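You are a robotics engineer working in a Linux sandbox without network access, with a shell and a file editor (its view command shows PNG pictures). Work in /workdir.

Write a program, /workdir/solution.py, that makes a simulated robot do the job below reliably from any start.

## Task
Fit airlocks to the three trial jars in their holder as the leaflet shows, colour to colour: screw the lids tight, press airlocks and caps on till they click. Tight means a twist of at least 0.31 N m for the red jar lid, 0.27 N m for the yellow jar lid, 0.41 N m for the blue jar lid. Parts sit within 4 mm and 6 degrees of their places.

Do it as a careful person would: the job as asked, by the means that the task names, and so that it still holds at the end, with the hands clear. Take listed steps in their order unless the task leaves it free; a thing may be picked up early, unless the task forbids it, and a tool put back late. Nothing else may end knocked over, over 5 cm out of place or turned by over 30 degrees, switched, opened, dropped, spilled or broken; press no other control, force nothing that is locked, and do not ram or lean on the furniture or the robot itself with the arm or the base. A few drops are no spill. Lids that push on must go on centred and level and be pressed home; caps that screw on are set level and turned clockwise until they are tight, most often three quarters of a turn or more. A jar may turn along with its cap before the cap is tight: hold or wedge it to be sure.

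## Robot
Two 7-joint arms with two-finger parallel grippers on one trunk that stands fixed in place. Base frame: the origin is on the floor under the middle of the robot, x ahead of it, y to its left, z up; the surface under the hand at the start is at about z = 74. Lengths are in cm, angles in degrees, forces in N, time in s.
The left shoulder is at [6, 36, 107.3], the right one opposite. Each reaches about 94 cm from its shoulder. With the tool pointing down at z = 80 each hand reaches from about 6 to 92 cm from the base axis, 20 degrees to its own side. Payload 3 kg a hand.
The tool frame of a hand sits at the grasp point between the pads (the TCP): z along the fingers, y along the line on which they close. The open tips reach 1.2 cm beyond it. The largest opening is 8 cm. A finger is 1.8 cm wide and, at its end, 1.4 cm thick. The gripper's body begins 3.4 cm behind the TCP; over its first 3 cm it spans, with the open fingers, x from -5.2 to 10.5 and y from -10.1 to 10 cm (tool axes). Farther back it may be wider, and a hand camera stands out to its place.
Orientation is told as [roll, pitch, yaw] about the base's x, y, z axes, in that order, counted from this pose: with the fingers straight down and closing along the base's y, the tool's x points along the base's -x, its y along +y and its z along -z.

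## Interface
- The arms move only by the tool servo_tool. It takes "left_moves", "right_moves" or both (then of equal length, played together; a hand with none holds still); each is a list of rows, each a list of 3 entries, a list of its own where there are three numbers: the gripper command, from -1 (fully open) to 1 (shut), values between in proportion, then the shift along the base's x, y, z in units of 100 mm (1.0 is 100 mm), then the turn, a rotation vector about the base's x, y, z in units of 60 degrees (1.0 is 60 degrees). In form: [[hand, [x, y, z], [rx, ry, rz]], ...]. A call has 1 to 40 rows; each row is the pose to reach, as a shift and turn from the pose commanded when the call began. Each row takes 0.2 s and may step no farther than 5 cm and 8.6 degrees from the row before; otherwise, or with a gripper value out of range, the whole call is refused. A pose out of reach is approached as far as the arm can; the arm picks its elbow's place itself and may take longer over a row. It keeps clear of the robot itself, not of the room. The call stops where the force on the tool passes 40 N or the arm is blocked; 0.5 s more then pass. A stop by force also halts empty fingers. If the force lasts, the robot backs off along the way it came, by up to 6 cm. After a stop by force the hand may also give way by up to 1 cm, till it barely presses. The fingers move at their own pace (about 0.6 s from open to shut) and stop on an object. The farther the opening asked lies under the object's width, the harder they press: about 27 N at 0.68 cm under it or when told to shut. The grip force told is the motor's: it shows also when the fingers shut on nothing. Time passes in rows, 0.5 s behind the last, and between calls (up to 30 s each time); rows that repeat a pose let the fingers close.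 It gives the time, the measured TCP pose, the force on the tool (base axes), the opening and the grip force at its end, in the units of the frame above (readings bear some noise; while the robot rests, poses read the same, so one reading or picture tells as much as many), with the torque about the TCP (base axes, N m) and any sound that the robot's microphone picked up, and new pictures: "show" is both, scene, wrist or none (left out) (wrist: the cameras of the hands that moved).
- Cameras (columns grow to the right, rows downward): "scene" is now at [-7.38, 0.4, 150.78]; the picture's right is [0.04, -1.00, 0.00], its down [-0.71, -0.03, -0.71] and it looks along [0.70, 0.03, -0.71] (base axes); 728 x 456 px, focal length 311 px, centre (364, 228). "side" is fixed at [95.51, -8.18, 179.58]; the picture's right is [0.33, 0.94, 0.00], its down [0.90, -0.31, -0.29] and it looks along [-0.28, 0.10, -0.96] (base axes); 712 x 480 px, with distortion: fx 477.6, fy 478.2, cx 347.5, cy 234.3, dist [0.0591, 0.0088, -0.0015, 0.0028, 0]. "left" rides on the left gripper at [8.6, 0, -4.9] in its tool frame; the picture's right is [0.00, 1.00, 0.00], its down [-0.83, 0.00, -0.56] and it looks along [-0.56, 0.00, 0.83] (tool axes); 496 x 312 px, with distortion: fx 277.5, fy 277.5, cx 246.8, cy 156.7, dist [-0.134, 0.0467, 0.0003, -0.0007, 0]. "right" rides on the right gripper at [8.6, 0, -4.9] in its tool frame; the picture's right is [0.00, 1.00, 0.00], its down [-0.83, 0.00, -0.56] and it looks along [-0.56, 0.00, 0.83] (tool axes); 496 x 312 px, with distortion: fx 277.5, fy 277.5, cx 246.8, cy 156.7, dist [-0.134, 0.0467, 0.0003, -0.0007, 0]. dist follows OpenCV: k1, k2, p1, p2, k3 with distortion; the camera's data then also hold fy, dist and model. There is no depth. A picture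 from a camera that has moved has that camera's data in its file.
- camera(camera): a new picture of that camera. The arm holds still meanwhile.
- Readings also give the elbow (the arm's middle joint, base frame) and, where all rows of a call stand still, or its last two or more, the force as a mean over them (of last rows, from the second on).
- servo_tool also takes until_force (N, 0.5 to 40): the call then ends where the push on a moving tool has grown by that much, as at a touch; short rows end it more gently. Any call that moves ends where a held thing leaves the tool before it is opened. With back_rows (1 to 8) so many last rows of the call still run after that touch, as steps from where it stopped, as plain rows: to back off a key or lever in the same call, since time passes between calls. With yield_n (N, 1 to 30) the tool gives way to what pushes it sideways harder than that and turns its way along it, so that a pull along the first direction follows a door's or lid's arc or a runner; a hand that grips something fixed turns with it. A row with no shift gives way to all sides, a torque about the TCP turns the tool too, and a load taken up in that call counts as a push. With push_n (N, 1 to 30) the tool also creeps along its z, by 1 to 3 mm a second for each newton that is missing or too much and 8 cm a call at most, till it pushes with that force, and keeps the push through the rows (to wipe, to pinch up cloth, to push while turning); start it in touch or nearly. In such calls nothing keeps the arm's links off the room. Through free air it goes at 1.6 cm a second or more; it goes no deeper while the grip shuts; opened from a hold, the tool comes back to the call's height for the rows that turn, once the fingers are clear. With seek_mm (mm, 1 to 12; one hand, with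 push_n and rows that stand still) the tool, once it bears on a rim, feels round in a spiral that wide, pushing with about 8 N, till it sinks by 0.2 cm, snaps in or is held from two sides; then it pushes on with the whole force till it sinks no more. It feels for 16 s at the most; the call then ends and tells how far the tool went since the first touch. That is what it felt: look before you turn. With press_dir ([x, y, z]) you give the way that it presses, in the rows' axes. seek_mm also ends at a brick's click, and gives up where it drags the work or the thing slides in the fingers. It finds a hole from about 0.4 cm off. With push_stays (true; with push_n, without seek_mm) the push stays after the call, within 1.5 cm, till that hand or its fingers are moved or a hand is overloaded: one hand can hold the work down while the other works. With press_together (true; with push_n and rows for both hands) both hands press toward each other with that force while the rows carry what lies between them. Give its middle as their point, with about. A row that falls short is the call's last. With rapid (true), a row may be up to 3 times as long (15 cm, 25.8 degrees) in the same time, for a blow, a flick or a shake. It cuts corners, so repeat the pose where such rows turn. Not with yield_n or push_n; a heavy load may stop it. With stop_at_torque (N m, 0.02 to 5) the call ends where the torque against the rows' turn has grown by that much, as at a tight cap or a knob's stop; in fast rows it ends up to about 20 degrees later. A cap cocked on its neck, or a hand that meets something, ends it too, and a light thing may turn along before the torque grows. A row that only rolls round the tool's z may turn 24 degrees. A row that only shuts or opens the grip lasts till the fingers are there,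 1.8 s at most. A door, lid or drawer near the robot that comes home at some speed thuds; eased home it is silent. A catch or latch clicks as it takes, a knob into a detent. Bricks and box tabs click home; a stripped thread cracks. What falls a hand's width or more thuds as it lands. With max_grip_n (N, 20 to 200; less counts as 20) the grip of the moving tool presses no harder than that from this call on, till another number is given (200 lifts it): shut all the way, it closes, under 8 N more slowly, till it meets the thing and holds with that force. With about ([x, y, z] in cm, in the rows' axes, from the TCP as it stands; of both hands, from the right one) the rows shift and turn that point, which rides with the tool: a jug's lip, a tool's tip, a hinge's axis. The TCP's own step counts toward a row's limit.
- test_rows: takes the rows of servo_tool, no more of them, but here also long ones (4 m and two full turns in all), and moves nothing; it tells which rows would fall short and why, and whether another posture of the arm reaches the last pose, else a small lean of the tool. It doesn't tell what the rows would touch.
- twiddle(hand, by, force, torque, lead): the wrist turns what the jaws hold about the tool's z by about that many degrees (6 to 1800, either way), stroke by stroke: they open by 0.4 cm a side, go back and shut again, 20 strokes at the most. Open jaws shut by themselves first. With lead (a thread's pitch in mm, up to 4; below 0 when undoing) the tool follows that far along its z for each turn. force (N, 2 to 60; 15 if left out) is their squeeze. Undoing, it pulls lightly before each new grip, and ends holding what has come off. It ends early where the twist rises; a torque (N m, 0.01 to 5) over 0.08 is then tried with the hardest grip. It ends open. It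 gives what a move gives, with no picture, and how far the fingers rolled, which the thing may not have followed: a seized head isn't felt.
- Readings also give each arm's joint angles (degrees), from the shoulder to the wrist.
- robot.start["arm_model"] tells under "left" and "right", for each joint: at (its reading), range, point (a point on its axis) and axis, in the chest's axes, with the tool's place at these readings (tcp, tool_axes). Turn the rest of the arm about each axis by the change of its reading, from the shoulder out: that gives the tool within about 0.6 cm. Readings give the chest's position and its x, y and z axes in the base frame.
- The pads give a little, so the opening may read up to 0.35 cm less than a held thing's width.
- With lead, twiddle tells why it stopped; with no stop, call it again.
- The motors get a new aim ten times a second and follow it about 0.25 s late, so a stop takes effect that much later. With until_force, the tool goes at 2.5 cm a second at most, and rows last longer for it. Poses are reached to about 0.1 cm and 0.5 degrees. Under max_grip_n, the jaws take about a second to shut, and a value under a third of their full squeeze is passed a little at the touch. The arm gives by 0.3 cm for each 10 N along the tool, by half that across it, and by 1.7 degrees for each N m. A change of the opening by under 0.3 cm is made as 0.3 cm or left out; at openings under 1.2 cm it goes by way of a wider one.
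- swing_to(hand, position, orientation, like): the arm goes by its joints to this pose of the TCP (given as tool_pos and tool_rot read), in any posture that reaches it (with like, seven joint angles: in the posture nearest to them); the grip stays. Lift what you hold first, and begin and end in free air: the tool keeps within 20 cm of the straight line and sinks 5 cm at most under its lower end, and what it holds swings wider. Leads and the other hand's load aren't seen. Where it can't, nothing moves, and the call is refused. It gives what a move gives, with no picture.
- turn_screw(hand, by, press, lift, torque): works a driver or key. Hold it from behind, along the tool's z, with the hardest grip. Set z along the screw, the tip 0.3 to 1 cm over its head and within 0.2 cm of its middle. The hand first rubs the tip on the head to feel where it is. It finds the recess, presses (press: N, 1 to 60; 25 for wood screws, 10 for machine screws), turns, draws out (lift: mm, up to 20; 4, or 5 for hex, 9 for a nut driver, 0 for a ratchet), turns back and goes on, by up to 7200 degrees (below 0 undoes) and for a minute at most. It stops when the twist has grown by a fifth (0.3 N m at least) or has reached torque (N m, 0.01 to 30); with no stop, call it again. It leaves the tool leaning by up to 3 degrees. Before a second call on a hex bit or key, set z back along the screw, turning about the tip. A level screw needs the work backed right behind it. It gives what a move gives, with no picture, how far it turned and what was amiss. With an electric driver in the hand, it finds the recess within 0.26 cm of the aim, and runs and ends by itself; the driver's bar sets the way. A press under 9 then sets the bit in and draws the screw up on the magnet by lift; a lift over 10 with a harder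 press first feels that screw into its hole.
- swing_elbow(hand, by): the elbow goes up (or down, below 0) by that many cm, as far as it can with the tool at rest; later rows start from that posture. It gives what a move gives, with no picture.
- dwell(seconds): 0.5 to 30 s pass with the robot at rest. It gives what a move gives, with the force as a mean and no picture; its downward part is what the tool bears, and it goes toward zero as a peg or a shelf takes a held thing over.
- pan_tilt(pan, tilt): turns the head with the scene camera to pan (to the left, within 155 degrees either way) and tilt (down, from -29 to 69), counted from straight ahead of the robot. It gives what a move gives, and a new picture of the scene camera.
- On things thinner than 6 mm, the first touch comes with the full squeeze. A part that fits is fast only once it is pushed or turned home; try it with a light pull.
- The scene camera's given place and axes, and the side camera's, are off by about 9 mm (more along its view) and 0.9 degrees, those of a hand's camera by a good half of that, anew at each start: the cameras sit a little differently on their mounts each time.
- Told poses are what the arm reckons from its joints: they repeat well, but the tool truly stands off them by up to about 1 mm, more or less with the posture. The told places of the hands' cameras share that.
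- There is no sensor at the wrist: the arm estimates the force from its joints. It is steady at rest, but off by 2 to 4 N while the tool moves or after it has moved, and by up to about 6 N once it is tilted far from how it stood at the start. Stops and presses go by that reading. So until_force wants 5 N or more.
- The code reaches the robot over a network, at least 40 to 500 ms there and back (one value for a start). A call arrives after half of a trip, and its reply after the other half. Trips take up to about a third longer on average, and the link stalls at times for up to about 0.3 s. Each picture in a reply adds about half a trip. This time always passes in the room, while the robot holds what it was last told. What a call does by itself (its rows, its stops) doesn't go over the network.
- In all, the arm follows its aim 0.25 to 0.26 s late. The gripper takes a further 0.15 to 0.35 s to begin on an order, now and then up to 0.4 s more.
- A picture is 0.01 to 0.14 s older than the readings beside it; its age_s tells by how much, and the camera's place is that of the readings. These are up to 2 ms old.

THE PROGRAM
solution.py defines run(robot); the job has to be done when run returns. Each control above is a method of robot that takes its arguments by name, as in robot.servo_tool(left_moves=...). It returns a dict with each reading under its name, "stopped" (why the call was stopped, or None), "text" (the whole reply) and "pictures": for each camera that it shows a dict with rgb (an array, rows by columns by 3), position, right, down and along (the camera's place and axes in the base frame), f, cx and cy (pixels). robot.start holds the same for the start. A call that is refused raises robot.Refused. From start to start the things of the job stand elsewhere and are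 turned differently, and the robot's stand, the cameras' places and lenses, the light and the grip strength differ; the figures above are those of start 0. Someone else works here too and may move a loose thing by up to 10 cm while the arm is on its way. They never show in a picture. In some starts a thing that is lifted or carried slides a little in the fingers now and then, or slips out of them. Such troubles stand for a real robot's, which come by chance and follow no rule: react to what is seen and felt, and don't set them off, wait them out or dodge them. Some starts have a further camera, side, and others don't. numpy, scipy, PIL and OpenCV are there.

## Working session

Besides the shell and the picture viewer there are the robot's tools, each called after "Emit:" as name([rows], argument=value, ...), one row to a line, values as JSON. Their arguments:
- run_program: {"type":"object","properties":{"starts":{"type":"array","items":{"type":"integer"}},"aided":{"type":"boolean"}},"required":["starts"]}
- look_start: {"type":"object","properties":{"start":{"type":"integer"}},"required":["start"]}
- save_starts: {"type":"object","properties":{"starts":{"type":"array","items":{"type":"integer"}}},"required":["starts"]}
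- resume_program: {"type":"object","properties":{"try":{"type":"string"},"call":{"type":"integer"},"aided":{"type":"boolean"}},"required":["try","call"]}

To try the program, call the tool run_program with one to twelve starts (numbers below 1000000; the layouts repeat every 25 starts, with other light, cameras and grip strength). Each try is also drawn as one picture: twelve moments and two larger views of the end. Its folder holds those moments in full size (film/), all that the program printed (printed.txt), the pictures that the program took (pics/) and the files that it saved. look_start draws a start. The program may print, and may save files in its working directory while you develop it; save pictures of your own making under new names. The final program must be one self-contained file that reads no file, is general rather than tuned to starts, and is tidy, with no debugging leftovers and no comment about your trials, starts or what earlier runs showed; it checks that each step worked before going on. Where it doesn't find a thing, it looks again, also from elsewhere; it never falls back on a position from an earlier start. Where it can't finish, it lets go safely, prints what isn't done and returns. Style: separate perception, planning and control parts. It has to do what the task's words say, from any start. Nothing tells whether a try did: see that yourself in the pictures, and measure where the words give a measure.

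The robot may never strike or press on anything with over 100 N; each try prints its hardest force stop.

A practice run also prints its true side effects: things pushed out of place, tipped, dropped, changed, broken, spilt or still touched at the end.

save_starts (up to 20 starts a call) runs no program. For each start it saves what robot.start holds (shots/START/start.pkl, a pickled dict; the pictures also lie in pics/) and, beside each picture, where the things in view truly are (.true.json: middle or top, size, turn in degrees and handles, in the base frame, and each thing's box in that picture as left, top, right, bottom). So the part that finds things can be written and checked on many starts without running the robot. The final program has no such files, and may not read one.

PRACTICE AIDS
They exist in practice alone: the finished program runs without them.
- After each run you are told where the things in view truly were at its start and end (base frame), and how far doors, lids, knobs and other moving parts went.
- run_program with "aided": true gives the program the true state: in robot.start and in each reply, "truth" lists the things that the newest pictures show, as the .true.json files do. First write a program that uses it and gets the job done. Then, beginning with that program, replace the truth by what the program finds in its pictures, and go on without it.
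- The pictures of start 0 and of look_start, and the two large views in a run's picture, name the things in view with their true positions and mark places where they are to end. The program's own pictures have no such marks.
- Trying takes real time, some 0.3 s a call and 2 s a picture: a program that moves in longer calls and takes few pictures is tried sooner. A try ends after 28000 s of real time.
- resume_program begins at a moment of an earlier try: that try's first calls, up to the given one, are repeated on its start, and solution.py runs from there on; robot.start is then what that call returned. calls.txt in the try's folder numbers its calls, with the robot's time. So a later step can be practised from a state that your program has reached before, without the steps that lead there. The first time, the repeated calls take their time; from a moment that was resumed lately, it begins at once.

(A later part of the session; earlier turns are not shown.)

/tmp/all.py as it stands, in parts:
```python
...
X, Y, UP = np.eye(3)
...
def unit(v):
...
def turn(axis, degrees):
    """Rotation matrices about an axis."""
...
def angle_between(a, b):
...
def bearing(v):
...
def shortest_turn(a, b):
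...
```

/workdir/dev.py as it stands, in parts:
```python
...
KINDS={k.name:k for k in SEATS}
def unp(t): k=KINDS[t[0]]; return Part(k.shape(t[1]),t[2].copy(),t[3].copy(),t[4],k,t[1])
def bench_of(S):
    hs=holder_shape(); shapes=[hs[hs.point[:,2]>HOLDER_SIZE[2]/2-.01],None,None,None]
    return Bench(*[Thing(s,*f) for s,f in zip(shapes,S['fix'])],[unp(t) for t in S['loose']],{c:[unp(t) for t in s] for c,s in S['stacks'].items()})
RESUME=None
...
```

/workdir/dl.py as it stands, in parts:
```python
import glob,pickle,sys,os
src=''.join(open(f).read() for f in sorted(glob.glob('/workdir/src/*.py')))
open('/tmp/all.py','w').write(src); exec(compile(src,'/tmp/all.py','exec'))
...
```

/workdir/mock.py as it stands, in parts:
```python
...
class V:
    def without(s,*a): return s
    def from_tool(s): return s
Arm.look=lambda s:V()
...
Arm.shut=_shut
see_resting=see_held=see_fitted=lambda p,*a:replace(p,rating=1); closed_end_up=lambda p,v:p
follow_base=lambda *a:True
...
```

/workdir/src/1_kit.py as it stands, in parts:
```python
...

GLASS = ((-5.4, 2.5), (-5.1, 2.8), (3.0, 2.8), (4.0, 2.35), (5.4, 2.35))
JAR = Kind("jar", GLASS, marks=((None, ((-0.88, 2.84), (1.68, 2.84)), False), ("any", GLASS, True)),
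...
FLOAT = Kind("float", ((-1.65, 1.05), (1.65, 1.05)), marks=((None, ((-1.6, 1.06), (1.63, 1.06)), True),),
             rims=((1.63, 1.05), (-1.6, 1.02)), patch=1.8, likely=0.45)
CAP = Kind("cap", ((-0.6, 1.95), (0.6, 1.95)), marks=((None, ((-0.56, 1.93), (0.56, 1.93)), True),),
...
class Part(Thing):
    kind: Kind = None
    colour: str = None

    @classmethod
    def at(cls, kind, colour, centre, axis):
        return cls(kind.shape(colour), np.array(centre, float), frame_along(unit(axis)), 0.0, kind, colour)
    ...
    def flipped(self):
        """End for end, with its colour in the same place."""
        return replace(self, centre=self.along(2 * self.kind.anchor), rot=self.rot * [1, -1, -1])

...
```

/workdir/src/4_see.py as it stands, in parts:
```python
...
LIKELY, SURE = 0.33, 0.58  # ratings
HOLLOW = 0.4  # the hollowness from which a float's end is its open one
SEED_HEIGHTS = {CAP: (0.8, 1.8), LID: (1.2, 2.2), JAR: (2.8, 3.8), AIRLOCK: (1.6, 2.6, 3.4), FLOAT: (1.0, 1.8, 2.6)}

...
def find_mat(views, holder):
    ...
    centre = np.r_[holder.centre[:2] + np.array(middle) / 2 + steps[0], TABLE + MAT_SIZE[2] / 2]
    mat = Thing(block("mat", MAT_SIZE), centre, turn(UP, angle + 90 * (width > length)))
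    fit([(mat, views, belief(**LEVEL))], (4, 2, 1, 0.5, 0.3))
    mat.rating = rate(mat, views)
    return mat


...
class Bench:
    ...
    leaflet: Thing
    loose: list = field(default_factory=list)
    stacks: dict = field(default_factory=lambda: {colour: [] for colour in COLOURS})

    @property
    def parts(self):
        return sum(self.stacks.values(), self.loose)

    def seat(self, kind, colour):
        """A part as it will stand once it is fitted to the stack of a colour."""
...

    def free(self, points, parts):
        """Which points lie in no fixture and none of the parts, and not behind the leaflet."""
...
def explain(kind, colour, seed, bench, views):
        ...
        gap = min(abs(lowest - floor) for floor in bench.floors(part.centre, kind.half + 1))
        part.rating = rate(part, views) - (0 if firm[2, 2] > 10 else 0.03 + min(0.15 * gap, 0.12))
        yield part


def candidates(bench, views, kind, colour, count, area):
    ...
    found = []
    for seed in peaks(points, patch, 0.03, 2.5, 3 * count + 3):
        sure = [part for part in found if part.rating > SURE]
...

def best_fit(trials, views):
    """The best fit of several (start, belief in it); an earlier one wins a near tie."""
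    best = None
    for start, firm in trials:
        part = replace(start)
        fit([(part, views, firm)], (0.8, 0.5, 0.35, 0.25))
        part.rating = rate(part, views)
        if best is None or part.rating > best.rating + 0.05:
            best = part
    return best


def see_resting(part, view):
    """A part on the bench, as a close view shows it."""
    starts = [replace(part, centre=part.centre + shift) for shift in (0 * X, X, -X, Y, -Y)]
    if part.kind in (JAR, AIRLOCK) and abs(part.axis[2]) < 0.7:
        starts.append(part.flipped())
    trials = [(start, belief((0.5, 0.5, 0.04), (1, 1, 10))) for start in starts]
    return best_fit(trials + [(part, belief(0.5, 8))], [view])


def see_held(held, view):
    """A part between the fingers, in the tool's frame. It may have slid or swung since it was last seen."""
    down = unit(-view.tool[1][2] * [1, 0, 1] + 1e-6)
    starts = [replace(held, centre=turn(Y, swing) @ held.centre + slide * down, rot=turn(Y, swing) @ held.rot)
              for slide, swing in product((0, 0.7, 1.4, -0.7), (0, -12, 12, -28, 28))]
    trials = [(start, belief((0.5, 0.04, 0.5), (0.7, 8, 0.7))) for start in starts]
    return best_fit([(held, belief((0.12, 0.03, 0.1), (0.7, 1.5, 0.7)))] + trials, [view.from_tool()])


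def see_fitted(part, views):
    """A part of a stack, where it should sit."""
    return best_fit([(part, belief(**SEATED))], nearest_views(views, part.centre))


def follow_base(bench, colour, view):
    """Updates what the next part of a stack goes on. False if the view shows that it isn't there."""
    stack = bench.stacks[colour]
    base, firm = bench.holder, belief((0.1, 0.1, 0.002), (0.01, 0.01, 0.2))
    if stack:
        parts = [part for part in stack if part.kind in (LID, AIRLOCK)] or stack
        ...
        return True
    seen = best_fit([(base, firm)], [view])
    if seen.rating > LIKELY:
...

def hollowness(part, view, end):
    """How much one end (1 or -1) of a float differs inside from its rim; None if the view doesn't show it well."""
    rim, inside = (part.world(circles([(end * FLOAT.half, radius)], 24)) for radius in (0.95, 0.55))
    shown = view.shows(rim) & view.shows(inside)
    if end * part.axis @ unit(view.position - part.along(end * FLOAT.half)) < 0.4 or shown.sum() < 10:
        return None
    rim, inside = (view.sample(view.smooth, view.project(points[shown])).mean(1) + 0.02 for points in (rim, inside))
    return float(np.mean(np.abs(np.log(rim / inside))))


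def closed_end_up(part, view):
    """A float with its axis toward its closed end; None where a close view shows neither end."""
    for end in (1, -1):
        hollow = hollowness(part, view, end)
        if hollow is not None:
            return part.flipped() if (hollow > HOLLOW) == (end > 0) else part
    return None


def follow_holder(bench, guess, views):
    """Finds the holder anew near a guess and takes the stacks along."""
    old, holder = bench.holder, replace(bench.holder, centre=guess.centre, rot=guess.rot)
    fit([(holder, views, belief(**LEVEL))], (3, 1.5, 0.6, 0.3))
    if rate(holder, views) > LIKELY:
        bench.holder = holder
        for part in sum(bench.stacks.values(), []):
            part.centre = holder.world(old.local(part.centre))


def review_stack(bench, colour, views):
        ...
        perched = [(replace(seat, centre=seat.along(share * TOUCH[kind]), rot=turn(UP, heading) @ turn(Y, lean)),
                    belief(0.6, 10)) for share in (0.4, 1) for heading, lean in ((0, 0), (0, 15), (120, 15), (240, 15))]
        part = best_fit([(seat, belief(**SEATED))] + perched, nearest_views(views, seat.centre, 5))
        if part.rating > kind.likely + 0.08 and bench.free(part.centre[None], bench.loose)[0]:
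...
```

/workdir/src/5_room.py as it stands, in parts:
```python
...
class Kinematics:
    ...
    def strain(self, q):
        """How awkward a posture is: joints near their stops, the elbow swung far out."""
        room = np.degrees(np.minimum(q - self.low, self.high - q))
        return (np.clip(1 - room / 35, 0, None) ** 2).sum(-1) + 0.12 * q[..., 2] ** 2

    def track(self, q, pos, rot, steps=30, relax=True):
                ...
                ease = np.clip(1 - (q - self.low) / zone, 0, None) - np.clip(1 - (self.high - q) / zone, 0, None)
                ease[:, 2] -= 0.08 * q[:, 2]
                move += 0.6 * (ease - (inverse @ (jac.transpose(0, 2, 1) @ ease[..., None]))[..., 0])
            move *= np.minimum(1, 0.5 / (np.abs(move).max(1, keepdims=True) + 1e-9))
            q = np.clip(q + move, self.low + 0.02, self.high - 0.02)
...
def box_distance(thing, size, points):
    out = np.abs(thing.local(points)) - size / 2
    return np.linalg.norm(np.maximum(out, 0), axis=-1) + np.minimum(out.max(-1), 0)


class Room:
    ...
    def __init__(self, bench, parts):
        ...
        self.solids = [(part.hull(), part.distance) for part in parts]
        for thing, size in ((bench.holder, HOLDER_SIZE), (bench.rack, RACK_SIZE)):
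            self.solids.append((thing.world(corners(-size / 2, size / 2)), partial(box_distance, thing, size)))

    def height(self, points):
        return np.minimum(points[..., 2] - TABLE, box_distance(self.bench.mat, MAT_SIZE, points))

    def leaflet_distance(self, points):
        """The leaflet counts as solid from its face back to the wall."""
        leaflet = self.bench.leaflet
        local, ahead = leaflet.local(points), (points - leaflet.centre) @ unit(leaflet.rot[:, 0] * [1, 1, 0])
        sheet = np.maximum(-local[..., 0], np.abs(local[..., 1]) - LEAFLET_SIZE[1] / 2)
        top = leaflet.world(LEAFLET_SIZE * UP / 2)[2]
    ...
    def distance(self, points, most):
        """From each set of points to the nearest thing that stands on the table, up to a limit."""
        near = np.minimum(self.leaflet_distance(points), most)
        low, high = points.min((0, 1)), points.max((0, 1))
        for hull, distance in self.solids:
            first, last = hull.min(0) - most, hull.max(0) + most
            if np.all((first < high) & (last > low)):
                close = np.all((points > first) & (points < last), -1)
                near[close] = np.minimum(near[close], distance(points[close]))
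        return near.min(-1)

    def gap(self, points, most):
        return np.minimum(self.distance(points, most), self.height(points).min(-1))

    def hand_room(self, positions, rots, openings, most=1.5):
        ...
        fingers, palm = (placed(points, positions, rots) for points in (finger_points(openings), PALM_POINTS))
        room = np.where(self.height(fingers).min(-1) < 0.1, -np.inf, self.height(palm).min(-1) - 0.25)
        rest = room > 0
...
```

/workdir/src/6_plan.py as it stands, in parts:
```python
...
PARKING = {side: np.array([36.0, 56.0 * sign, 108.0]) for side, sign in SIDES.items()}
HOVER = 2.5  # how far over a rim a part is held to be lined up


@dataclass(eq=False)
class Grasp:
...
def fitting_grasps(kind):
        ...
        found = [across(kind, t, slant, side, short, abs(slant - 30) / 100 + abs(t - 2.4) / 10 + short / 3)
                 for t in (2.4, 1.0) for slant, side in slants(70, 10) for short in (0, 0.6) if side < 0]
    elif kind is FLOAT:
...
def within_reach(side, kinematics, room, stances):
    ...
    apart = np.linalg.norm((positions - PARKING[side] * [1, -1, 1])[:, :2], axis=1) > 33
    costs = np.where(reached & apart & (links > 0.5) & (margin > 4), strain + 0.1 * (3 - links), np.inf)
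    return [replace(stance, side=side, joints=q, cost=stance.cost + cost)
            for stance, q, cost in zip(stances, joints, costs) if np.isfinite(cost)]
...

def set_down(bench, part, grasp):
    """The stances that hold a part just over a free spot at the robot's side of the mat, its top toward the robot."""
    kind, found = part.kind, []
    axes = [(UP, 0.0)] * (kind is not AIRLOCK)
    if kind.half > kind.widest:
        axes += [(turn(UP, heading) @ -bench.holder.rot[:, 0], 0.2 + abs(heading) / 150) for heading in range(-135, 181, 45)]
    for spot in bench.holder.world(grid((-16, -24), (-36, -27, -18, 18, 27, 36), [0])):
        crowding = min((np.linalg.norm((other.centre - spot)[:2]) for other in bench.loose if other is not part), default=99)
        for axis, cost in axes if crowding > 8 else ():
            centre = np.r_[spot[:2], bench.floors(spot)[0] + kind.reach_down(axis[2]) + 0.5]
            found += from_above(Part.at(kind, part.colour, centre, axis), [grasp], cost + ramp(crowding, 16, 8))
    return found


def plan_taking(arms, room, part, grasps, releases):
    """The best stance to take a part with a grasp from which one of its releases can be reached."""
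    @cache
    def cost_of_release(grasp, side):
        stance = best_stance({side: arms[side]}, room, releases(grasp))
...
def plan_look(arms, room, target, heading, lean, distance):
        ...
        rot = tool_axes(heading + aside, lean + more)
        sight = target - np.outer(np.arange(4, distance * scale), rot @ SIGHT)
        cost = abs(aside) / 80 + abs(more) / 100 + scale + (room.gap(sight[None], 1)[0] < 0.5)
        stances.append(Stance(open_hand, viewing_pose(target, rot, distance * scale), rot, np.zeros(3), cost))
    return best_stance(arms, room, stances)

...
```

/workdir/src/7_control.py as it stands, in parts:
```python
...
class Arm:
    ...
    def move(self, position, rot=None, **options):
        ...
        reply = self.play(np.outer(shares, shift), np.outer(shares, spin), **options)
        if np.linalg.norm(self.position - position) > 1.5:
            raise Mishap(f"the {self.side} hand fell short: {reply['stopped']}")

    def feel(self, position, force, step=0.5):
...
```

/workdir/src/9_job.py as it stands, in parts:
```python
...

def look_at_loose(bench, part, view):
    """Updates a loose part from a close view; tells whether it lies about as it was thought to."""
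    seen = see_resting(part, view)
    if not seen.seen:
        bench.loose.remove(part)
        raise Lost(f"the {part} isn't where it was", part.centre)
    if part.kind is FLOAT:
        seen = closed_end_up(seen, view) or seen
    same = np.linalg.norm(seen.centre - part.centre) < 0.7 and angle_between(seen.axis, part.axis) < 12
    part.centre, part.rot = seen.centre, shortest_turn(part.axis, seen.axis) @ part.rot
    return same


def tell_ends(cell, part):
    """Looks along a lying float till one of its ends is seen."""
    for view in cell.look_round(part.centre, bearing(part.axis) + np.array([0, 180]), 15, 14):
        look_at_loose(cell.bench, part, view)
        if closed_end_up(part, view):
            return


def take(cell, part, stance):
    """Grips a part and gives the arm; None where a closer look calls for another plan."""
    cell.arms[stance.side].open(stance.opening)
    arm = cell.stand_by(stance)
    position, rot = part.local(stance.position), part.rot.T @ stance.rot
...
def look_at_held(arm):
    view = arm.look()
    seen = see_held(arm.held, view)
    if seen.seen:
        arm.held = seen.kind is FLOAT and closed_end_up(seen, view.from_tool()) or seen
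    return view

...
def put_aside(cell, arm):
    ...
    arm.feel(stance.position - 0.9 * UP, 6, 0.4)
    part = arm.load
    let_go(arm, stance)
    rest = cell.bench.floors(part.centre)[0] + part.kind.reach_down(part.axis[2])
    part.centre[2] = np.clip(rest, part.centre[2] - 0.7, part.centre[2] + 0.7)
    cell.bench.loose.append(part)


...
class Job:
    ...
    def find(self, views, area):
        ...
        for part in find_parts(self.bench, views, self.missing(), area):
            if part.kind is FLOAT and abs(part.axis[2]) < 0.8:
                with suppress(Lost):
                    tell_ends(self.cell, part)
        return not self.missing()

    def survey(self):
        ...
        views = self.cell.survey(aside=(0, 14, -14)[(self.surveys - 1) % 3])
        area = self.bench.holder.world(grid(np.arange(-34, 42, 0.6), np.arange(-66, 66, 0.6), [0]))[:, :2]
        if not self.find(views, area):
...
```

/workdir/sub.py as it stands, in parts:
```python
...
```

```bash
cd /workdir; export OMP_NUM_THREADS=1 OPENBLAS_NUM_THREADS=1; cp -r src src_019; cat > /tmp/e.py <<'E'
import sys; sys.path.insert(0,'/workdir')
from sub import sub
# ---- kit
sub('1_kit.py','(4.0, 2.35), (5.4, 2.35))','(4.0, 2.3), (5.4, 2.3))')
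sub('1_kit.py','''             rims=((1.63, 1.05), (-1.6, 1.02)), patch=1.8, likely=0.45)''','''             rims=((1.63, 1.05), (-1.6, 1.02)), patch=1.8, likely=0.5)''')
sub('1_kit.py','''    colour: str = None

    @classmethod''','''    colour: str = None
    upright: float = 0.0  # the evidence that its axis points to its closed end

    @classmethod''')
sub('1_kit.py','''rot=self.rot * [1, -1, -1])''','''rot=self.rot * [1, -1, -1], upright=-self.upright)''')
# ---- see
sub('4_see.py','''HOLLOW = 0.4  # the hollowness from which a float's end is its open one
''','''HOLLOW = 0.22  # the hollowness from which a float's end is its open one
''')
sub('4_see.py','''    loose: list = field(default_factory=list)
''','''    loose: list = field(default_factory=list)
    ghosts: list = field(default_factory=list)  # parts that a closer look didn't bear out
''')
sub('4_see.py','''        part.rating = rate(part, views) - (0 if firm[2, 2] > 10 else 0.03 + min(0.15 * gap, 0.12))
''','''        part.rating = rate(part, views) - (0 if firm[2, 2] > 10 else 0.03 + min(0.15 * gap, 0.12))
        part.rating -= 0.1 * sum(ghost.kind is kind and ghost.distance(part.centre) < 0.5 for ghost in bench.ghosts)
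''')
sub('4_see.py','''peaks(points, patch, 0.03, 2.5, 3 * count + 3)''','''peaks(points, patch, 0.02, 2.5, 2 * count + 6)''')
s=open('/workdir/src/4_see.py').read()
a=s.index('def best_fit('); b=s.index('def follow_base(')
s=s[:a]+'''def best_fit(trials, views):
    """The best fit of several trials: (start, the belief in it, by how much it has to outrate the others)."""
    fits = []
    for start, firm, handicap in trials:
        part = replace(start)
        fit([(part, views, firm)], (0.8, 0.5, 0.35, 0.25))
        part.rating = rate(part, views)
        fits.append((part.rating - handicap, part))
    return max(fits, key=lambda pair: pair[0])[1]


def unconfused(bench, part, view):
    """A view without the things that may hide a loose part or be taken for it."""
    far = np.linalg.norm(part.centre - view.position)
    hulls = [other.hull() for other in bench.parts if other is not part
             and (other.kind is part.kind is FLOAT or np.linalg.norm(other.centre - view.position) < far - 2)]
    eye, middle = bench.holder.local(np.array([view.position, part.centre]))
    if not np.any((eye * middle > 0) & (np.minimum(abs(eye), abs(middle)) > HOLDER_SIZE / 2)):
        hulls.append(bench.holder.world(corners(-HOLDER_SIZE / 2, HOLDER_SIZE / 2)))
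    return view.without(hulls)


def see_resting(part, view):
    """A part on the bench, as a close view shows it. It may have rolled or been pushed a little."""
    level, steps = belief((0.5, 0.5, 0.01), (0.1, 0.1, 10)), np.arange(-4, 4.1, 0.4)
    moved = best_pose(part.kind.shape(part.colour, 0.7), upright_rots(-20, 20, 10) @ part.rot,
                      part.centre + grid(steps, steps, [0]), [view], 0.3)
    starts = [(part, 0), (replace(part, centre=moved.centre, rot=moved.rot), 0.05)]
    if part.kind in (JAR, AIRLOCK) and abs(part.axis[2]) < 0.7:
        starts.append((part.flipped(), 0.12))
    return best_fit([(start, level, handicap) for start, handicap in starts] + [(part, belief(0.5, 8), 0.15)], [view])


def see_held(held, view):
    """A part between the fingers, in the tool's frame. Only a clear sight makes it count as slid or swung."""
    down = unit(-view.tool[1][2] * [1, 0, 1] + 1e-6)
    starts = [(0, slide, 1.5, 0.25) for slide in (0, 0.7, 1.4, 2.2, 3)]
    starts += [(swing, slide, 8, 0.35) for swing, slide in product((0, -14, 14, -32, 32), (0, 1))]
    trials = [(replace(held, centre=turn(Y, swing) @ held.centre + slide * down, rot=turn(Y, swing) @ held.rot),
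               belief((0.4, 0.04, 0.4), (0.7, doubt, 0.7)), handicap) for swing, slide, doubt, handicap in starts]
    near = best_fit([(held, belief((0.05, 0.03, 0.05), 0.7), 0)], [view.from_tool()])
    seen = near if near.rating > 0.75 else best_fit([(held, belief((0.05, 0.03, 0.05), 0.7), 0)] + trials, [view.from_tool()])
    return seen if seen.rating > SURE else near if near.seen else replace(held, rating=near.rating)


def see_fitted(part, views):
    """A part of a stack, where it should sit."""
    return best_fit([(part, belief(**SEATED), 0)], nearest_views(views, part.centre))


'''+s[b:]
a=s.index('def hollowness('); b=s.index('def follow_holder(')
s=s[:a]+'''def hollowness(part, view, end):
    """How hollow one end (1 or -1) of a float looks, by its shading; None if the view doesn't show it well."""
    def light(points):
        return np.log(view.sample(view.smooth, view.project(points)).mean(1) + 0.02)

    middle, normal = part.along(end * FLOAT.half), end * part.axis
    sight = unit(view.position - middle)
    aside = unit(np.cross(normal, sight) + 1e-6)
    face = np.array([np.cross(aside, normal), aside])
    rim, inner = (circles([(0, radius)], 24)[:, :2] for radius in (0.95, 0.55))
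    shown = view.shows(middle + rim @ face) & view.shows(middle + inner @ face)
    if normal @ sight < 0.4 or shown.sum() < 14:
        return None
    rim, inner = rim[shown], inner[shown]
    inside = light(middle + inner @ face)
    nearer, across = np.linalg.lstsq(np.c_[inner, np.ones(len(inner))], inside, rcond=None)[0][:2]
    return (np.mean(np.abs(light(middle + rim @ face) - inside)) + abs(across) - nearer) / 2


def closed_end_up(part, view):
    """A part with its axis toward its closed end, if it is a float, by all that has been seen of its ends."""
    for end in (1, -1) if part.kind is FLOAT else ():
        hollow = hollowness(part, view, end)
        if hollow is not None:
            part = replace(part, upright=part.upright + end * np.clip(1 - hollow / HOLLOW, -1.5, 1))
    return part.flipped() if part.upright < 0 else part


'''+s[b:]
open('/workdir/src/4_see.py','w').write(s)
sub('4_see.py','best_fit([(base, firm)], [view])','best_fit([(base, firm, 0)], [view])')
sub('4_see.py','''                    belief(0.6, 10)) for share''','''                    belief(0.6, 10), 0.05) for share''')
sub('4_see.py','[(seat, belief(**SEATED))] + perched','[(seat, belief(**SEATED), 0)] + perched')
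E
python3 /tmp/e.py
sed -i 's/^def unp(t): k=KINDS\[t\[0\]\]; return Part(k.shape(t\[1\]),t\[2\].copy(),t\[3\].copy(),t\[4\],k,t\[1\])/&/' dl.py
sed -i "s/\[unp(t) for t in S\['loose'\]\],{c:/[unp(t) for t in S['loose']],[],{c:/" dl.py dev.py
cat > t17.py <<'E'
from dl import *
data=pickle.load(open('/tmp/ends.pkl','rb')); OPEN={4,5,12,14,21,22,26,28,30,32,33,36,37,39,43,47}; Ls={}; o=[];c=[]
for k,(run,i,p,end) in enumerate(data):
    if run not in Ls: Ls={run:Log(run)}
    h=hollowness(unp(p),Ls[run].view(i),end); (o if k in OPEN else c).append(np.nan if h is None else h)
print(np.sort(o)); print(np.sort(c))
E
python3 t17.py
```

```text
[-0.08  0.36  0.38  0.39  0.41  0.5   0.51  0.54  0.61  0.63  0.68  0.7   0.82  0.88  1.36  1.87]
[-0.15 -0.05 -0.05 -0.05 -0.05 -0.05 -0.02 -0.01  0.    0.    0.01  0.01  0.03  0.04  0.04  0.04  0.05  0.05  0.05  0.05  0.05  0.06  0.07  0.07  0.08  0.08  0.09  0.09  0.09  0.1   0.11  0.13]
```

```bash
cd /workdir; export OMP_NUM_THREADS=1 OPENBLAS_NUM_THREADS=1; cat > t17.py <<'E'
from dl import *
data=pickle.load(open('/tmp/ends.pkl','rb')); OPEN={4,5,12,14,21,22,26,28,30,32,33,36,37,39,43,47}; Ls={}; ims=[];lab=[]
for k,(run,i,p,end) in enumerate(data):
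    if run not in Ls: Ls={run:Log(run)}
    v=Ls[run].view(i); p=unp(p); h=hollowness(p,v,end)
    if (k in OPEN and h<.42) or (k not in OPEN and h>.095):
        c=np.int32(v.project(p.along(end*1.6))); im=overlay(v,[p],3); y,x=max(c[1]*3-120,0),max(c[0]*3-120,0); ims.append(cv2.resize(im[y:y+240,x:x+240],(240,240))); lab.append(f'{k} {h:.2f}')
out(ims,len(ims) if len(ims)<7 else 4,lab)
E
python3 t17.py
```

```text
(no output)
```

View /workdir/v/a.png

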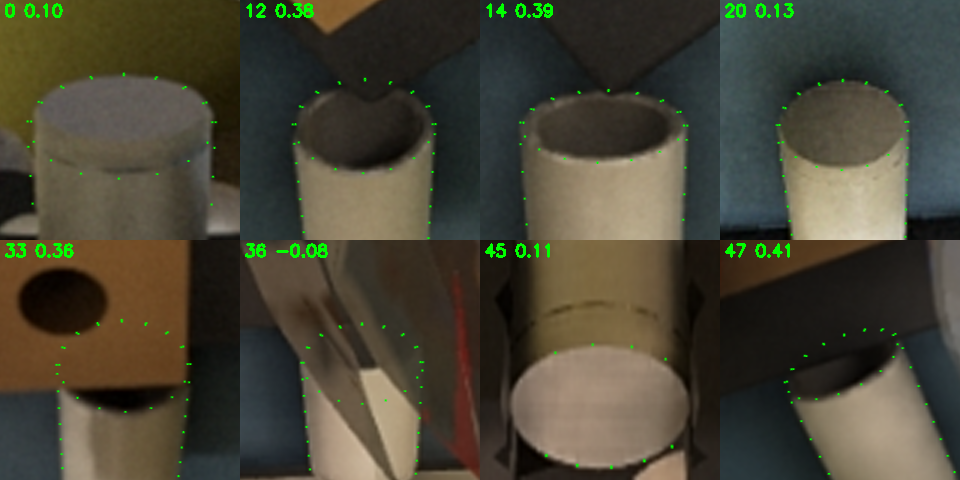

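```bash
cd /workdir; export OMP_NUM_THREADS=1 OPENBLAS_NUM_THREADS=1; cat > /tmp/e.py <<'E'
import sys; sys.path.insert(0,'/workdir')
from sub import sub
sub('4_see.py','''    return part.flipped() if part.upright < 0 else part''','''    return part.flipped() if part.upright < -0.3 else part''')
sub('4_see.py','''    eye, middle = bench.holder.local(np.array([view.position, part.centre]))
    if not np.any((eye * middle > 0) & (np.minimum(abs(eye), abs(middle)) > HOLDER_SIZE / 2)):
        hulls.append(bench.holder.world(corners(-HOLDER_SIZE / 2, HOLDER_SIZE / 2)))
''','''    for thing, size in bench.blocks:
        eye, middle = thing.local(np.array([view.position, part.centre]))
        if not np.any((eye * middle > 0) & (np.minimum(abs(eye), abs(middle)) > size / 2)):
            hulls.append(thing.world(corners(-size / 2, size / 2)))
''')
sub('4_see.py','''    def seat(self, kind, colour):''','''    @property
    def blocks(self):
        return (self.holder, HOLDER_SIZE), (self.rack, RACK_SIZE)

    def seat(self, kind, colour):''')
sub('4_see.py','''    near = best_fit([(held, belief((0.05, 0.03, 0.05), 0.7), 0)], [view.from_tool()])
    seen = near if near.rating > 0.75 else best_fit([(held, belief((0.05, 0.03, 0.05), 0.7), 0)] + trials, [view.from_tool()])
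    return seen if seen.rating > SURE else near if near.seen else replace(held, rating=near.rating)
''','''    unmoved, views = (held, belief((0.05, 0.03, 0.05), 0.7), 0), [view.from_tool()]
    near = best_fit([unmoved], views)
    seen = near if near.rating > 0.75 else best_fit([unmoved] + trials, views)
    return seen if seen.rating > SURE else near if near.rating > LIKELY else held
''')
# ---- room
sub('5_room.py','''        for thing, size in ((bench.holder, HOLDER_SIZE), (bench.rack, RACK_SIZE)):''','''        for thing, size in bench.blocks:''')
sub('5_room.py','''        """How awkward a posture is: joints near their stops, the elbow swung far out."""
        room = np.degrees(np.minimum(q - self.low, self.high - q))
        return (np.clip(1 - room / 35, 0, None) ** 2).sum(-1) + 0.12 * q[..., 2] ** 2
''','''        """How awkward a posture is: joints near their stops, the elbow swung far out or folded, the wrist straight."""
        room = np.degrees(np.minimum(q - self.low, self.high - q))
        return ((np.clip(1 - room / 35, 0, None) ** 2).sum(-1) + 0.12 * q[..., 2] ** 2
                + ramp(np.degrees(q[..., 3]), 138, 165) + ramp(np.degrees(q[..., 5]), 30, 0) ** 2)
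''')
sub('5_room.py','''                ease[:, 2] -= 0.08 * q[:, 2]
''','''                ease[:, 2] -= 0.08 * q[:, 2]
                ease[:, 5] += ramp(np.degrees(q[:, 5]), 30, 0)
''')
sub('5_room.py','''    out = np.abs(thing.local(points)) - size / 2
    return np.linalg.norm(np.maximum(out, 0), axis=-1) + np.minimum(out.max(-1), 0)
''','''    x, y, z = np.moveaxis(np.abs(thing.local(points)) - size / 2, -1, 0)
    outside = np.sqrt(np.maximum(x, 0) ** 2 + np.maximum(y, 0) ** 2 + np.maximum(z, 0) ** 2)
    return outside + np.minimum(np.maximum(np.maximum(x, y), z), 0)
''')
sub('5_room.py','''        near = np.minimum(self.leaflet_distance(points), most)
        low, high = points.min((0, 1)), points.max((0, 1))
        for hull, distance in self.solids:
            first, last = hull.min(0) - most, hull.max(0) + most
            if np.all((first < high) & (last > low)):
                close = np.all((points > first) & (points < last), -1)
                near[close] = np.minimum(near[close], distance(points[close]))
        return near.min(-1)
''','''        near, spread = np.minimum(self.leaflet_distance(points), most), np.moveaxis(points, -1, 0).copy()
        low, high = spread.min((1, 2)), spread.max((1, 2))
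        for hull, distance in self.solids:
            first, last = hull.min(0) - most, hull.max(0) + most
            if np.all((first < high) & (last > low)):
                close = np.all((spread > first[:, None, None]) & (spread < last[:, None, None]), 0)
                near[close] = np.minimum(near[close], distance(points[close]))
        return near.min(-1)
''')
sub('5_room.py','''    def height(self, points):
        return np.minimum(points[..., 2] - TABLE, box_distance(self.bench.mat, MAT_SIZE, points))
''','''    def height(self, points):
        """Of the lowest point of each set, over the table and the mat."""
        height = points[..., 2] - TABLE
        low = height < MAT_SIZE[2] + 3
        height -= MAT_SIZE[2] * ~low
        height[low] = np.minimum(height[low], box_distance(self.bench.mat, MAT_SIZE, points[low]))
        return height.min(-1)
''')
sub('5_room.py','self.height(points).min(-1))','self.height(points))')
sub('5_room.py','np.where(self.height(fingers).min(-1) < 0.1, -np.inf, self.height(palm).min(-1) - 0.25)','np.where(self.height(fingers) < 0.1, -np.inf, self.height(palm) - 0.25)')
# ---- plan
sub('6_plan.py','for slant, side in slants(70, 10) for short in (0, 0.6) if side < 0]','for slant, side in slants(90, 10) for short in (0, 0.6) if side < 0]')
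sub('6_plan.py','''    costs = np.where(reached & apart & (links > 0.5) & (margin > 4), strain + 0.1 * (3 - links), np.inf)
''','''    cramped = ramp(kinematics.links(before)[:, 2, 0], 28, 18)  # the wrist comes near the trunk
    costs = np.where(reached & apart & (links > 0.5) & (margin > 4), strain + 0.1 * (3 - links) + cramped, np.inf)
''')
s=open('/workdir/src/6_plan.py').read()
a=s.index('def set_down('); b=s.index('def plan_taking(')
s=s[:a]+'''def set_down(bench, part, grasp):
    """The stances that hold a part just over a free spot, standing or with its top toward the robot."""
    kind, found = part.kind, []
    room = Room(bench, [other for other in bench.parts if other is not part])
    axes = [(UP, 0.0)] * (kind is not AIRLOCK)
    if kind.half > kind.widest:
        axes += [(turn(UP, heading) @ -bench.holder.rot[:, 0], 0.2 + abs(heading) / 150) for heading in range(-135, 181, 45)]
    for (spot, spot_cost), (axis, axis_cost) in product(SPOTS.items(), axes):
        centre = bench.holder.world(np.r_[spot, 0])
        centre[2] = bench.floors(centre)[0] + kind.reach_down(axis[2]) + 0.4
        there = Part.at(kind, part.colour, centre, axis)
        free = room.distance(there.hull()[None], 8)[0]
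        if free > 2.5:
            found += from_above(there, [grasp], spot_cost + axis_cost + ramp(free, 8, 2.5))
    return found


'''+s[b:]
open('/workdir/src/6_plan.py','w').write(s)
sub('6_plan.py','''HOVER = 2.5  # how far over a rim a part is held to be lined up
''','''HOVER = 2.5  # how far over a rim a part is held to be lined up
SPOTS = {(x, sign * y): cost for sign in (-1, 1) for x, y, cost in (  # to put parts aside, in the holder's frame
    (-1, 27, 0), (8, 27, 0), (-1, 22, 0.1), (8, 21, 0.2), (-15, 28, 0.4), (-15, 19, 0.4), (-16, 9, 0.8), (-17, 37, 1))}
''')
sub('6_plan.py','''        sight = target - np.outer(np.arange(4, distance * scale), rot @ SIGHT)
        cost = abs(aside) / 80 + abs(more) / 100 + scale + (room.gap(sight[None], 1)[0] < 0.5)
        stances.append(Stance(open_hand, viewing_pose(target, rot, distance * scale), rot, np.zeros(3), cost))
''','''        position = viewing_pose(target, rot, distance * scale)
        sight = target - np.outer(np.arange(4, distance * scale), rot @ SIGHT)
        cost = abs(aside) / 80 + abs(more) / 100 + scale + 2 * (room.gap(sight[None], 1)[0] < 0.7)
        if room.gap(placed(PALM_POINTS, position[None], rot[None]), 2)[0] > 1.5:
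            stances.append(Stance(open_hand, position, rot, np.zeros(3), cost))
''')
# ---- control
sub('7_control.py','''        if np.linalg.norm(self.position - position) > 1.5:
            raise Mishap(f"the {self.side} hand fell short: {reply['stopped']}")
''','''        if np.linalg.norm(self.position - position) > 1.5 or "force" in str(reply["stopped"]):
            raise Mishap(f"the {self.side} hand fell short: {reply['stopped']}")
''')
# ---- job
s=open('/workdir/src/9_job.py').read()
a=s.index('def look_at_loose('); b=s.index('def take(')
s=s[:a]+'''def look_at_loose(bench, part, view):
    """Updates a loose part from a close view; tells whether it lies about as it was thought to."""
    view = unconfused(bench, part, view)
    if view.shows(part.hull()).mean() < 0.35:
        return True
    seen = see_resting(part, view)
    if not seen.seen:
        bench.loose.remove(part)
        bench.ghosts.append(part)
        raise Lost(f"the {part} isn't where it was", part.centre)
    seen = closed_end_up(seen, view)
    same = np.linalg.norm(seen.centre - part.centre) < 0.7 and angle_between(seen.axis, part.axis) < 12
    part.centre, part.rot, part.upright = seen.centre, shortest_turn(part.axis, seen.axis) @ part.rot, seen.upright
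    return same


def look_closer(cell, part):
    """Makes sure of a float, and looks along it till it is clear which end is which."""
    for view in cell.look_round(part.centre, bearing(part.axis) + np.array([0, 180]), 15, 14):
        look_at_loose(cell.bench, part, view)
        if part.upright > 0.4:
            return


'''+s[b:]
open('/workdir/src/9_job.py','w').write(s)
sub('9_job.py','''    seen = see_held(arm.held, view)
    if seen.seen:
        arm.held = seen.kind is FLOAT and closed_end_up(seen, view.from_tool()) or seen
''','''    arm.held = closed_end_up(see_held(arm.held, view), view.from_tool())
''')
sub('9_job.py','''    part = arm.load
    let_go(arm, stance)
    rest = cell.bench.floors(part.centre)[0] + part.kind.reach_down(part.axis[2])
    part.centre[2] = np.clip(rest, part.centre[2] - 0.7, part.centre[2] + 0.7)
    cell.bench.loose.append(part)
''','''    part = arm.load
    let_go(arm, stance)
    cell.bench.loose.append(cell.bench.settled(part))
''')
sub('4_see.py','''    def free(self, points, parts):''','''    def settled(self, part):
        """A part as it comes to rest, if it is let go about level and just over its floor."""
        axis = unit(part.axis * (UP if abs(part.axis[2]) > 0.7 else 1 - UP))
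        centre = np.r_[part.centre[:2], self.floors(part.centre)[0] + part.kind.reach_down(axis[2])]
        if angle_between(axis, part.axis) > 12 or abs(centre[2] - part.centre[2]) > 0.8:
            return part
        return replace(part, centre=centre, rot=shortest_turn(part.axis, axis) @ part.rot)

    def free(self, points, parts):''')
sub('9_job.py','''            if part.kind is FLOAT and abs(part.axis[2]) < 0.8:
                with suppress(Lost):
                    tell_ends(self.cell, part)
        return not self.missing()
''','''            if part.kind is FLOAT and (abs(part.axis[2]) < 0.8 or part.rating < 0.7):
                with suppress(Lost):
                    look_closer(self.cell, part)
        return not self.missing()
''')
sub('9_job.py','np.arange(-34, 42, 0.6)','np.arange(-34, 38, 0.6)')
E
python3 /tmp/e.py; grep -h "stopped " runs/01[89]*/dev.txt | sed -E 's/^\[[^]]*\] //; s/[0-9.]+/N/g' | sort | uniq -c | sort -rn | head; sed -i "s/see_resting=see_held=see_fitted=lambda p,\*a:replace(p,rating=1)/see_resting=see_held=see_fitted=lambda p,*a:replace(p,rating=1,upright=1); unconfused=lambda b,p,v:v/; s/tell_ends/look_closer/; s/    def from_tool(s): return s/&\n    def shows(s,p): return np.ones(3)/" mock.py
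```

```text
      9 stopped servo_tool stopped in row N (left hand): the force on the tool passed its limit at N N (the readings are from after the stop); the commanded pose is now the measured one
      2 PRINT the right jaws stopped at N cm instead of N cm
      1 stopped servo_tool stopped in row N (right hand): the held thing left the tool; the commanded pose is now the measured one
      1 stopped servo_tool stopped in row N (right hand): the force on the tool passed its limit at N N (the readings are from after the stop); the commanded pose is now the measured one
      1 stopped servo_tool stopped in row N (left hand): the held thing left the tool; the commanded pose is now the measured one
```

```bash
cd /workdir; export OMP_NUM_THREADS=1 OPENBLAS_NUM_THREADS=1; cat > t20.py <<'E'
from dl import *
# replay rest/held fits with the present code
import time
rows={'rest':[],'held':[]}
for d in sorted(glob.glob(f'runs/{sys.argv[1]}_*')):
    L=Log(d[5:]); prev=None
    for tag,a,b,i in L.recs:
        first=prev=='rest'; prev=tag
        if tag=='fitted' or (tag=='held' and not first): continue
        v=L.view(i); p=unp(a); old=unp(b); t0=time.time()
        if tag=='rest':
            B=bench_of([S for S in L.states if S['n']<=v.n][-1] if any(S['n']<=v.n for S in L.states) else L.states[0]); B.loose=[q for q in B.loose if not(q.kind is p.kind and np.linalg.norm(q.centre-p.centre)<2)]
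            w=unconfused(B,p,v); sh=w.shows(p.hull()).mean(); new=see_resting(p,w) if sh>=.35 else p
        else: new=see_held(p,v).in_world(*v.tool); old=old.in_world(*v.tool); sh=1
        t=tru(v,new)
        if not t: continue
        e=[(np.linalg.norm(q.centre-t['centre']),abs(min(angle_between(q.axis,UP),180-angle_between(q.axis,UP))-min(t['tilt'],180-t['tilt']))) for q in(old,new)]
        rows[tag].append((*e[0],*e[1],time.time()-t0))
        if e[1][0]>.3 or e[1][1]>3 or (tag=='rest' and (not new.seen or sh<.5)): print(d[-3:],tag,i,p,f'sh{sh:.2f} old r{old.rating:.2f} {e[0][0]:.2f} {e[0][1]:.0f} new r{new.rating:.2f} {e[1][0]:.2f} {e[1][1]:.0f}')
for k,r in rows.items(): print(k,len(r),np.percentile(r,[50,75,90],axis=0))
E
python3 t20.py 019
```

```text
102 held 51 red airlock sh1.00 old r0.72 0.18 5 new r0.74 0.19 5
102 rest 61 yellow airlock sh1.00 old r0.80 0.06 5 new r0.80 0.05 5
102 held 62 yellow airlock sh1.00 old r0.62 0.15 5 new r0.63 0.15 5
102 held 67 blue airlock sh1.00 old r0.70 0.17 4 new r0.70 0.13 4
102 rest 105 red cap sh1.00 old r0.04 5.82 0 new r0.13 1.03 0
103 rest 31 yellow jar sh1.00 old r0.76 0.27 0 new r0.69 0.33 0
104 held 47 yellow airlock sh1.00 old r0.59 0.22 4 new r0.59 0.23 5
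104 held 54 blue airlock sh1.00 old r0.73 0.13 4 new r0.66 0.20 3
104 rest 80 white float sh1.00 old r0.07 33.81 90 new r0.38 34.35 90
105 rest 53 blue lid sh1.00 old r0.10 5.55 10 new r0.51 0.59 10
105 held 74 red airlock sh1.00 old r0.71 0.18 6 new r0.72 0.18 6
107 rest 128 red jar sh1.00 old r0.67 0.21 1 new r0.54 1.11 0
107 rest 182 red jar sh0.94 old r0.79 0.07 1 new r0.72 0.88 1
107 rest 184 red jar sh0.93 old r0.80 0.06 1 new r0.73 0.84 1
107 rest 186 red jar sh0.95 old r0.80 0.07 1 new r0.72 0.84 1
107 rest 188 red jar sh0.93 old r0.80 0.04 1 new r0.70 0.81 1
107 rest 190 red jar sh0.93 old r0.80 0.06 1 new r0.71 0.83 1
108 held 96 yellow airlock sh1.00 old r0.72 0.11 5 new r0.72 0.18 5
108 held 99 yellow airlock sh1.00 old r0.63 0.15 5 new r0.63 0.18 6
108 rest 176 red airlock sh1.00 old r0.20 119.06 0 new r0.23 119.27 0
108 rest 224 red airlock sh1.00 old r0.16 119.73 0 new r0.17 119.72 0
110 rest 19 white float sh1.00 old r0.34 21.72 90 new r0.22 21.16 90
110 rest 44 white float sh1.00 old r0.47 0.64 0 new r0.46 0.77 0
110 rest 50 red jar sh1.00 old r0.17 5.02 0 new r0.26 6.61 0
110 held 91 red airlock sh1.00 old r0.68 0.19 5 new r0.69 0.17 5
112 rest 19 white float sh1.00 old r0.69 0.11 1 new r0.55 0.46 3
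112 rest 76 white float sh1.00 old r0.31 21.01 90 new r0.37 23.50 90
112 rest 125 white float sh1.00 old r0.39 20.79 90 new r0.40 20.80 90
112 rest 171 white float sh1.00 old r0.22 27.09 42 new r0.41 24.77 42
112 held 197 yellow jar sh1.00 old r0.80 0.55 6 new r0.87 0.66 11
112 rest 220 white float sh1.00 old r0.45 21.48 76 new r0.40 22.42 90
rest 226 [[0.09 0.38 0.09 0.01 0.07]
 [0.14 0.68 0.14 0.4  0.09]
 [0.3  1.36 0.23 0.9  0.11]]
held 110 [[0.14 0.65 0.13 0.5  0.15]
 [0.19 4.27 0.16 0.78 0.18]
 [0.5  7.48 0.18 1.8  0.2 ]]
```

```bash
cd /workdir; export OMP_NUM_THREADS=1 OPENBLAS_NUM_THREADS=1; python3 - <<'E'
from sub import sub
sub('9_job.py','''    if not seen.seen:
        bench.loose.remove(part)''','''    shift = np.linalg.norm(seen.centre - part.centre)
    if not seen.seen or (shift > 1.5 and seen.rating < SURE + 0.1):
        bench.loose.remove(part)''')
sub('9_job.py','same = np.linalg.norm(seen.centre - part.centre) < 0.7 and','same = shift < 0.7 and')
E
cat > t21.py <<'E'
from dl import *
import json,time
from tr import truth
def scene_view(run):
    f=sorted(glob.glob(f'runs/{run}/pics/*scene*.png'))[1]; d=json.load(open(f[:-3]+'json')); d['rgb']=cv2.imread(f)[:,:,::-1].copy(); return View(d,Camera())
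for run in sys.argv[1:]:
    L=Log(run); cams={s:Camera() for s in SIDES}; V=[L.view(i,cams[L.views[i]['side']]) for i in range(18)]; t0=time.time()
    h=find_fixture([scene_view(run)],'wood',HOLDER_SIZE,76.8,grid(np.arange(35,95),np.arange(-45,45)),upright_rots(-90,90,10),8)
    calibrate(h,V); B=find_fixtures(V,h)
    if not B:
        area=h.centre+grid(np.arange(-25,45),np.arange(-50,50),[0]); area=area[np.any(np.abs(h.local(area))>HOLDER_SIZE/2+3,1),:2]
        F=[find_fixture(V,"wood",RACK_SIZE,TABLE+2.2,area,upright_rots(-90,90,10),2.5),find_fixture(V,"white",LEAFLET_SIZE,TABLE+13.05,area,upright_rots(-45,45,5)@turn(Y,LEAFLET_LEAN),15),find_mat(V,h)]
        print(run,'NO BENCH',[t and (round(t.rating,2),h.local(t.centre),bearing(t.rot[:,0])) for t in F]); continue
    W=[(k,'white' if k is FLOAT else c) for k in SEATS for c in COLOURS]
    P=find_parts(B,V,W,h.world(grid(np.arange(-34,38,.6),np.arange(-66,66,.6),[0]))[:,:2]); v=V[0]; v.truth=truth(int(run.split('start')[1])%25)
    bad=[f'{p} r{p.rating:.2f} {p.centre} e{np.linalg.norm(p.centre-t["centre"]):.1f} t{angle_between(p.axis,UP):.0f}/{t["tilt"]}' for p in P for t in[tru(v,p)] if t and (np.linalg.norm(p.centre-t['centre'])>.4 or p.rating<p.kind.likely+.1)]
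    print(run,f'{time.time()-t0:.0f}s',[round(t.rating,2) for t in(h,B.mat,B.rack,B.leaflet)],len(P),bad,flush=True)
E
(python3 t21.py 019_start102 019_start103 019_start104 019_start105 > /tmp/o1 &  python3 t21.py 019_start107 019_start108 019_start110 019_start112 > /tmp/o2; wait); cat /tmp/o1 /tmp/o2
```

```text
019_start102 25s [0.96, 0.7, 0.65, 0.69] 15 []
019_start103 22s [0.94, 0.67, 0.8, 0.63] 15 []
019_start104 21s [0.95, 0.76, 0.56, 0.57] 15 []
019_start105 NO BENCH [(0.74, array([ 13.96, -25.02,  -0.6 ]), np.float64(-0.06793270921024834)), (0.73, array([30.22,  2.  , 10.25]), np.float64(0.29245891953958275)), (0.25, array([ 9.18,  0.02, -2.3 ]), np.float64(-179.8780083052686))]
019_start107 24s [0.95, 0.6, 0.69, 0.75] 15 []
019_start108 22s [0.96, 0.65, 0.66, 0.75] 15 []
019_start110 24s [0.93, 0.69, 0.6, 0.68] 15 ['white float r0.52 [ 56.18 -38.52  75.05] e21.3 t90/0']
019_start112 26s [0.94, 0.62, 0.48, 0.78] 15 ['white float r0.59 [ 78.52 -32.23  75.05] e0.2 t90/90']
```

```bash
cd /workdir; export OMP_NUM_THREADS=1 OPENBLAS_NUM_THREADS=1; python3 - <<'E'
from sub import sub
sub('4_see.py','''    mat = Thing(block("mat", MAT_SIZE), centre, turn(UP, angle + 90 * (width > length)))
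    fit([(mat, views, belief(**LEVEL))], (4, 2, 1, 0.5, 0.3))
    mat.rating = rate(mat, views)
    return mat
''','''    rots = upright_rots(-6, 6, 3) @ turn(UP, angle + 90 * (width > length))
    mat = best_pose(block("mat", MAT_SIZE, 2), rots, centre + grid(np.arange(-9, 9.1), np.arange(-9, 9.1), [0]), views, 1.0)
    fit([(mat, views, belief(**LEVEL))], (2, 1, 0.5, 0.3))
    mat.rating = rate(mat, views)
    return mat
''')
E
cat > /tmp/a.py <<'E'
import sys; sys.path.insert(0,'/workdir')
from dl import *
import time
for d in sorted(glob.glob('runs/01[89]_*')):
    L=Log(d[5:]); V=[L.view(i) for i in range(18)]
    if not L.states: continue
    h=bench_of(L.states[0]).holder
    for c in {id(v.camera):v for v in V}.values(): pass
    last=[x for x in L.views[:18]]; cams={s:Camera(*[x for x in L.views if x['side']==s][-1]['cam']) for s in SIDES}
    V=[L.view(i,cams[L.views[i]['side']]) for i in range(18)]; t0=time.time()
    m=find_mat(V,h); print(d[5:],round(m.rating,2),h.local(m.centre),round(time.time()-t0,1))
E
python3 /tmp/a.py
```

```text
018_start4 0.73 [ 4.97 -0.04 -2.3 ] 1.0
019_start102 0.71 [ 4.97  0.02 -2.3 ] 0.7
019_start103 0.67 [ 5.   -0.02 -2.3 ] 0.7
019_start104 0.75 [ 4.97 -0.01 -2.3 ] 0.7
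019_start105 0.62 [ 4.96  0.05 -2.3 ] 0.7
019_start107 0.6 [ 4.93 -0.03 -2.3 ] 0.7
019_start108 0.66 [ 4.98  0.   -2.3 ] 0.8
019_start110 0.68 [ 4.97  0.03 -2.3 ] 0.8
019_start112 0.62 [ 4.96  0.02 -2.3 ] 0.7
```

```bash
cd /workdir; export OMP_NUM_THREADS=1 OPENBLAS_NUM_THREADS=1; (timeout 560 python3 mock.py 1 0 11 14 15 1 6 2 3 > /tmp/m1 2>&1 & timeout 560 python3 mock.py -1 0 11 14 15 1 6 4 5 > /tmp/m2 2>&1; wait); cat /tmp/m1 /tmp/m2 | cut -c1-420
```

```text
0 1 65s plan 56s calls 299 STAGE airlock(19,-1) 2.0 | STAGE cap(12,-15) 0.6 | STAGE float(20,-17) 2.4 | STAGE jar(27,27) 2.1 | no airlock for the yellow stack is found and in reach | yellow stack: not done: airlock, float, cap
11 1 37s plan 31s calls 250 STAGE cap(10,-6) 0.8 | no airlock for the yellow stack is found and in reach | yellow stack: not done: airlock, float, cap
14 1 55s plan 45s calls 340 STAGE cap(10,14) 2.1 | STAGE airlock(11,-19) 2.7 L | STAGE airlock(10,-25) 2.9 L | STAGE airlock(29,-32) 4.0 L | STAGE float(20,-25) 1.1
15 1 54s plan 46s calls 288 STAGE airlock(15,3) 2.4 | STAGE cap(12,-12) 0.5 | STAGE float(20,-13) 2.4 | STAGE float(9,-22) 0.6 | no airlock for the red stack is found and in reach | red stack: not done: airlock, float, cap
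1 1 46s plan 37s calls 321 STAGE airlock(20,4) 2.8 L | STAGE airlock(28,-29) 3.0 L | STAGE cap(6,-19) 0.2
6 1 53s plan 45s calls 316 STAGE cap(12,-5) 0.6 | STAGE airlock(28,-35) 2.3 L | STAGE float(21,-24) 1.3
2 1 40s plan 32s calls 331 STAGE airlock(18,-9) 3.0 | STAGE cap(11,-10) 0.5 | STAGE airlock(10,-25) 2.6 L | STAGE airlock(17,-26) 3.0 L
3 1 97s plan 87s calls 346 STAGE cap(-10,-5) 1.4 | STAGE cap(16,-10) 0.6 | STAGE jar(28,33) 1.4 | STAGE airlock(17,-26) 3.7 L | STAGE airlock(21,-17) 3.3 L
0 -1 58s plan 49s calls 341 STAGE airlock(19,-1) 2.0 | STAGE cap(12,-15) 0.6 | STAGE float(20,-17) 2.4 | STAGE airlock(30,-32) 3.0 L
11 -1 44s plan 38s calls 273 STAGE cap(10,-6) 0.8 | STAGE airlock(13,-14) 0.9 | STAGE airlock(22,-24) 0.8 | no airlock for the yellow stack is found and in reach | yellow stack: not done: airlock, float, cap
14 -1 62s plan 54s calls 269 STAGE cap(10,14) 2.1 | STAGE airlock(29,-32) 2.9 L | STAGE cap(4,-33) 0.4 | STAGE float(9,-33) 0.3 | STAGE float(9,-12) 1.1 | STAGE float(20,-25) 1.7 | no airlock for the red or blue stack is found and in reach | red stack: not done: airlock, float, cap | blue stack: not done: airlock, float, cap
15 -1 46s plan 38s calls 323 STAGE airlock(15,3) 2.3 | STAGE cap(12,-12) 0.4 | STAGE float(20,-13) 2.3 | airlock(18,-24) 2.6
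1 -1 57s plan 48s calls 330 STAGE jar(28,32) 1.7 | STAGE airlock(20,4) 2.3 L | STAGE airlock(28,-29) 3.6 L | float(5,-36) 2.7 | STAGE cap(6,-19) 0.2
6 -1 52s plan 44s calls 318 STAGE cap(12,-5) 0.6 | STAGE airlock(16,-16) 1.6 | STAGE airlock(28,-35) 2.6 L
4 -1 32s plan 25s calls 315 STAGE cap(17,-5) 0.7 | no clear way for the right hand to [60.  1. 96.]
5 -1 42s plan 34s calls 314 STAGE lid(-11,28) 0.8 | STAGE airlock(17,-17) 1.8 L | STAGE airlock(8,-29) 0.8
```

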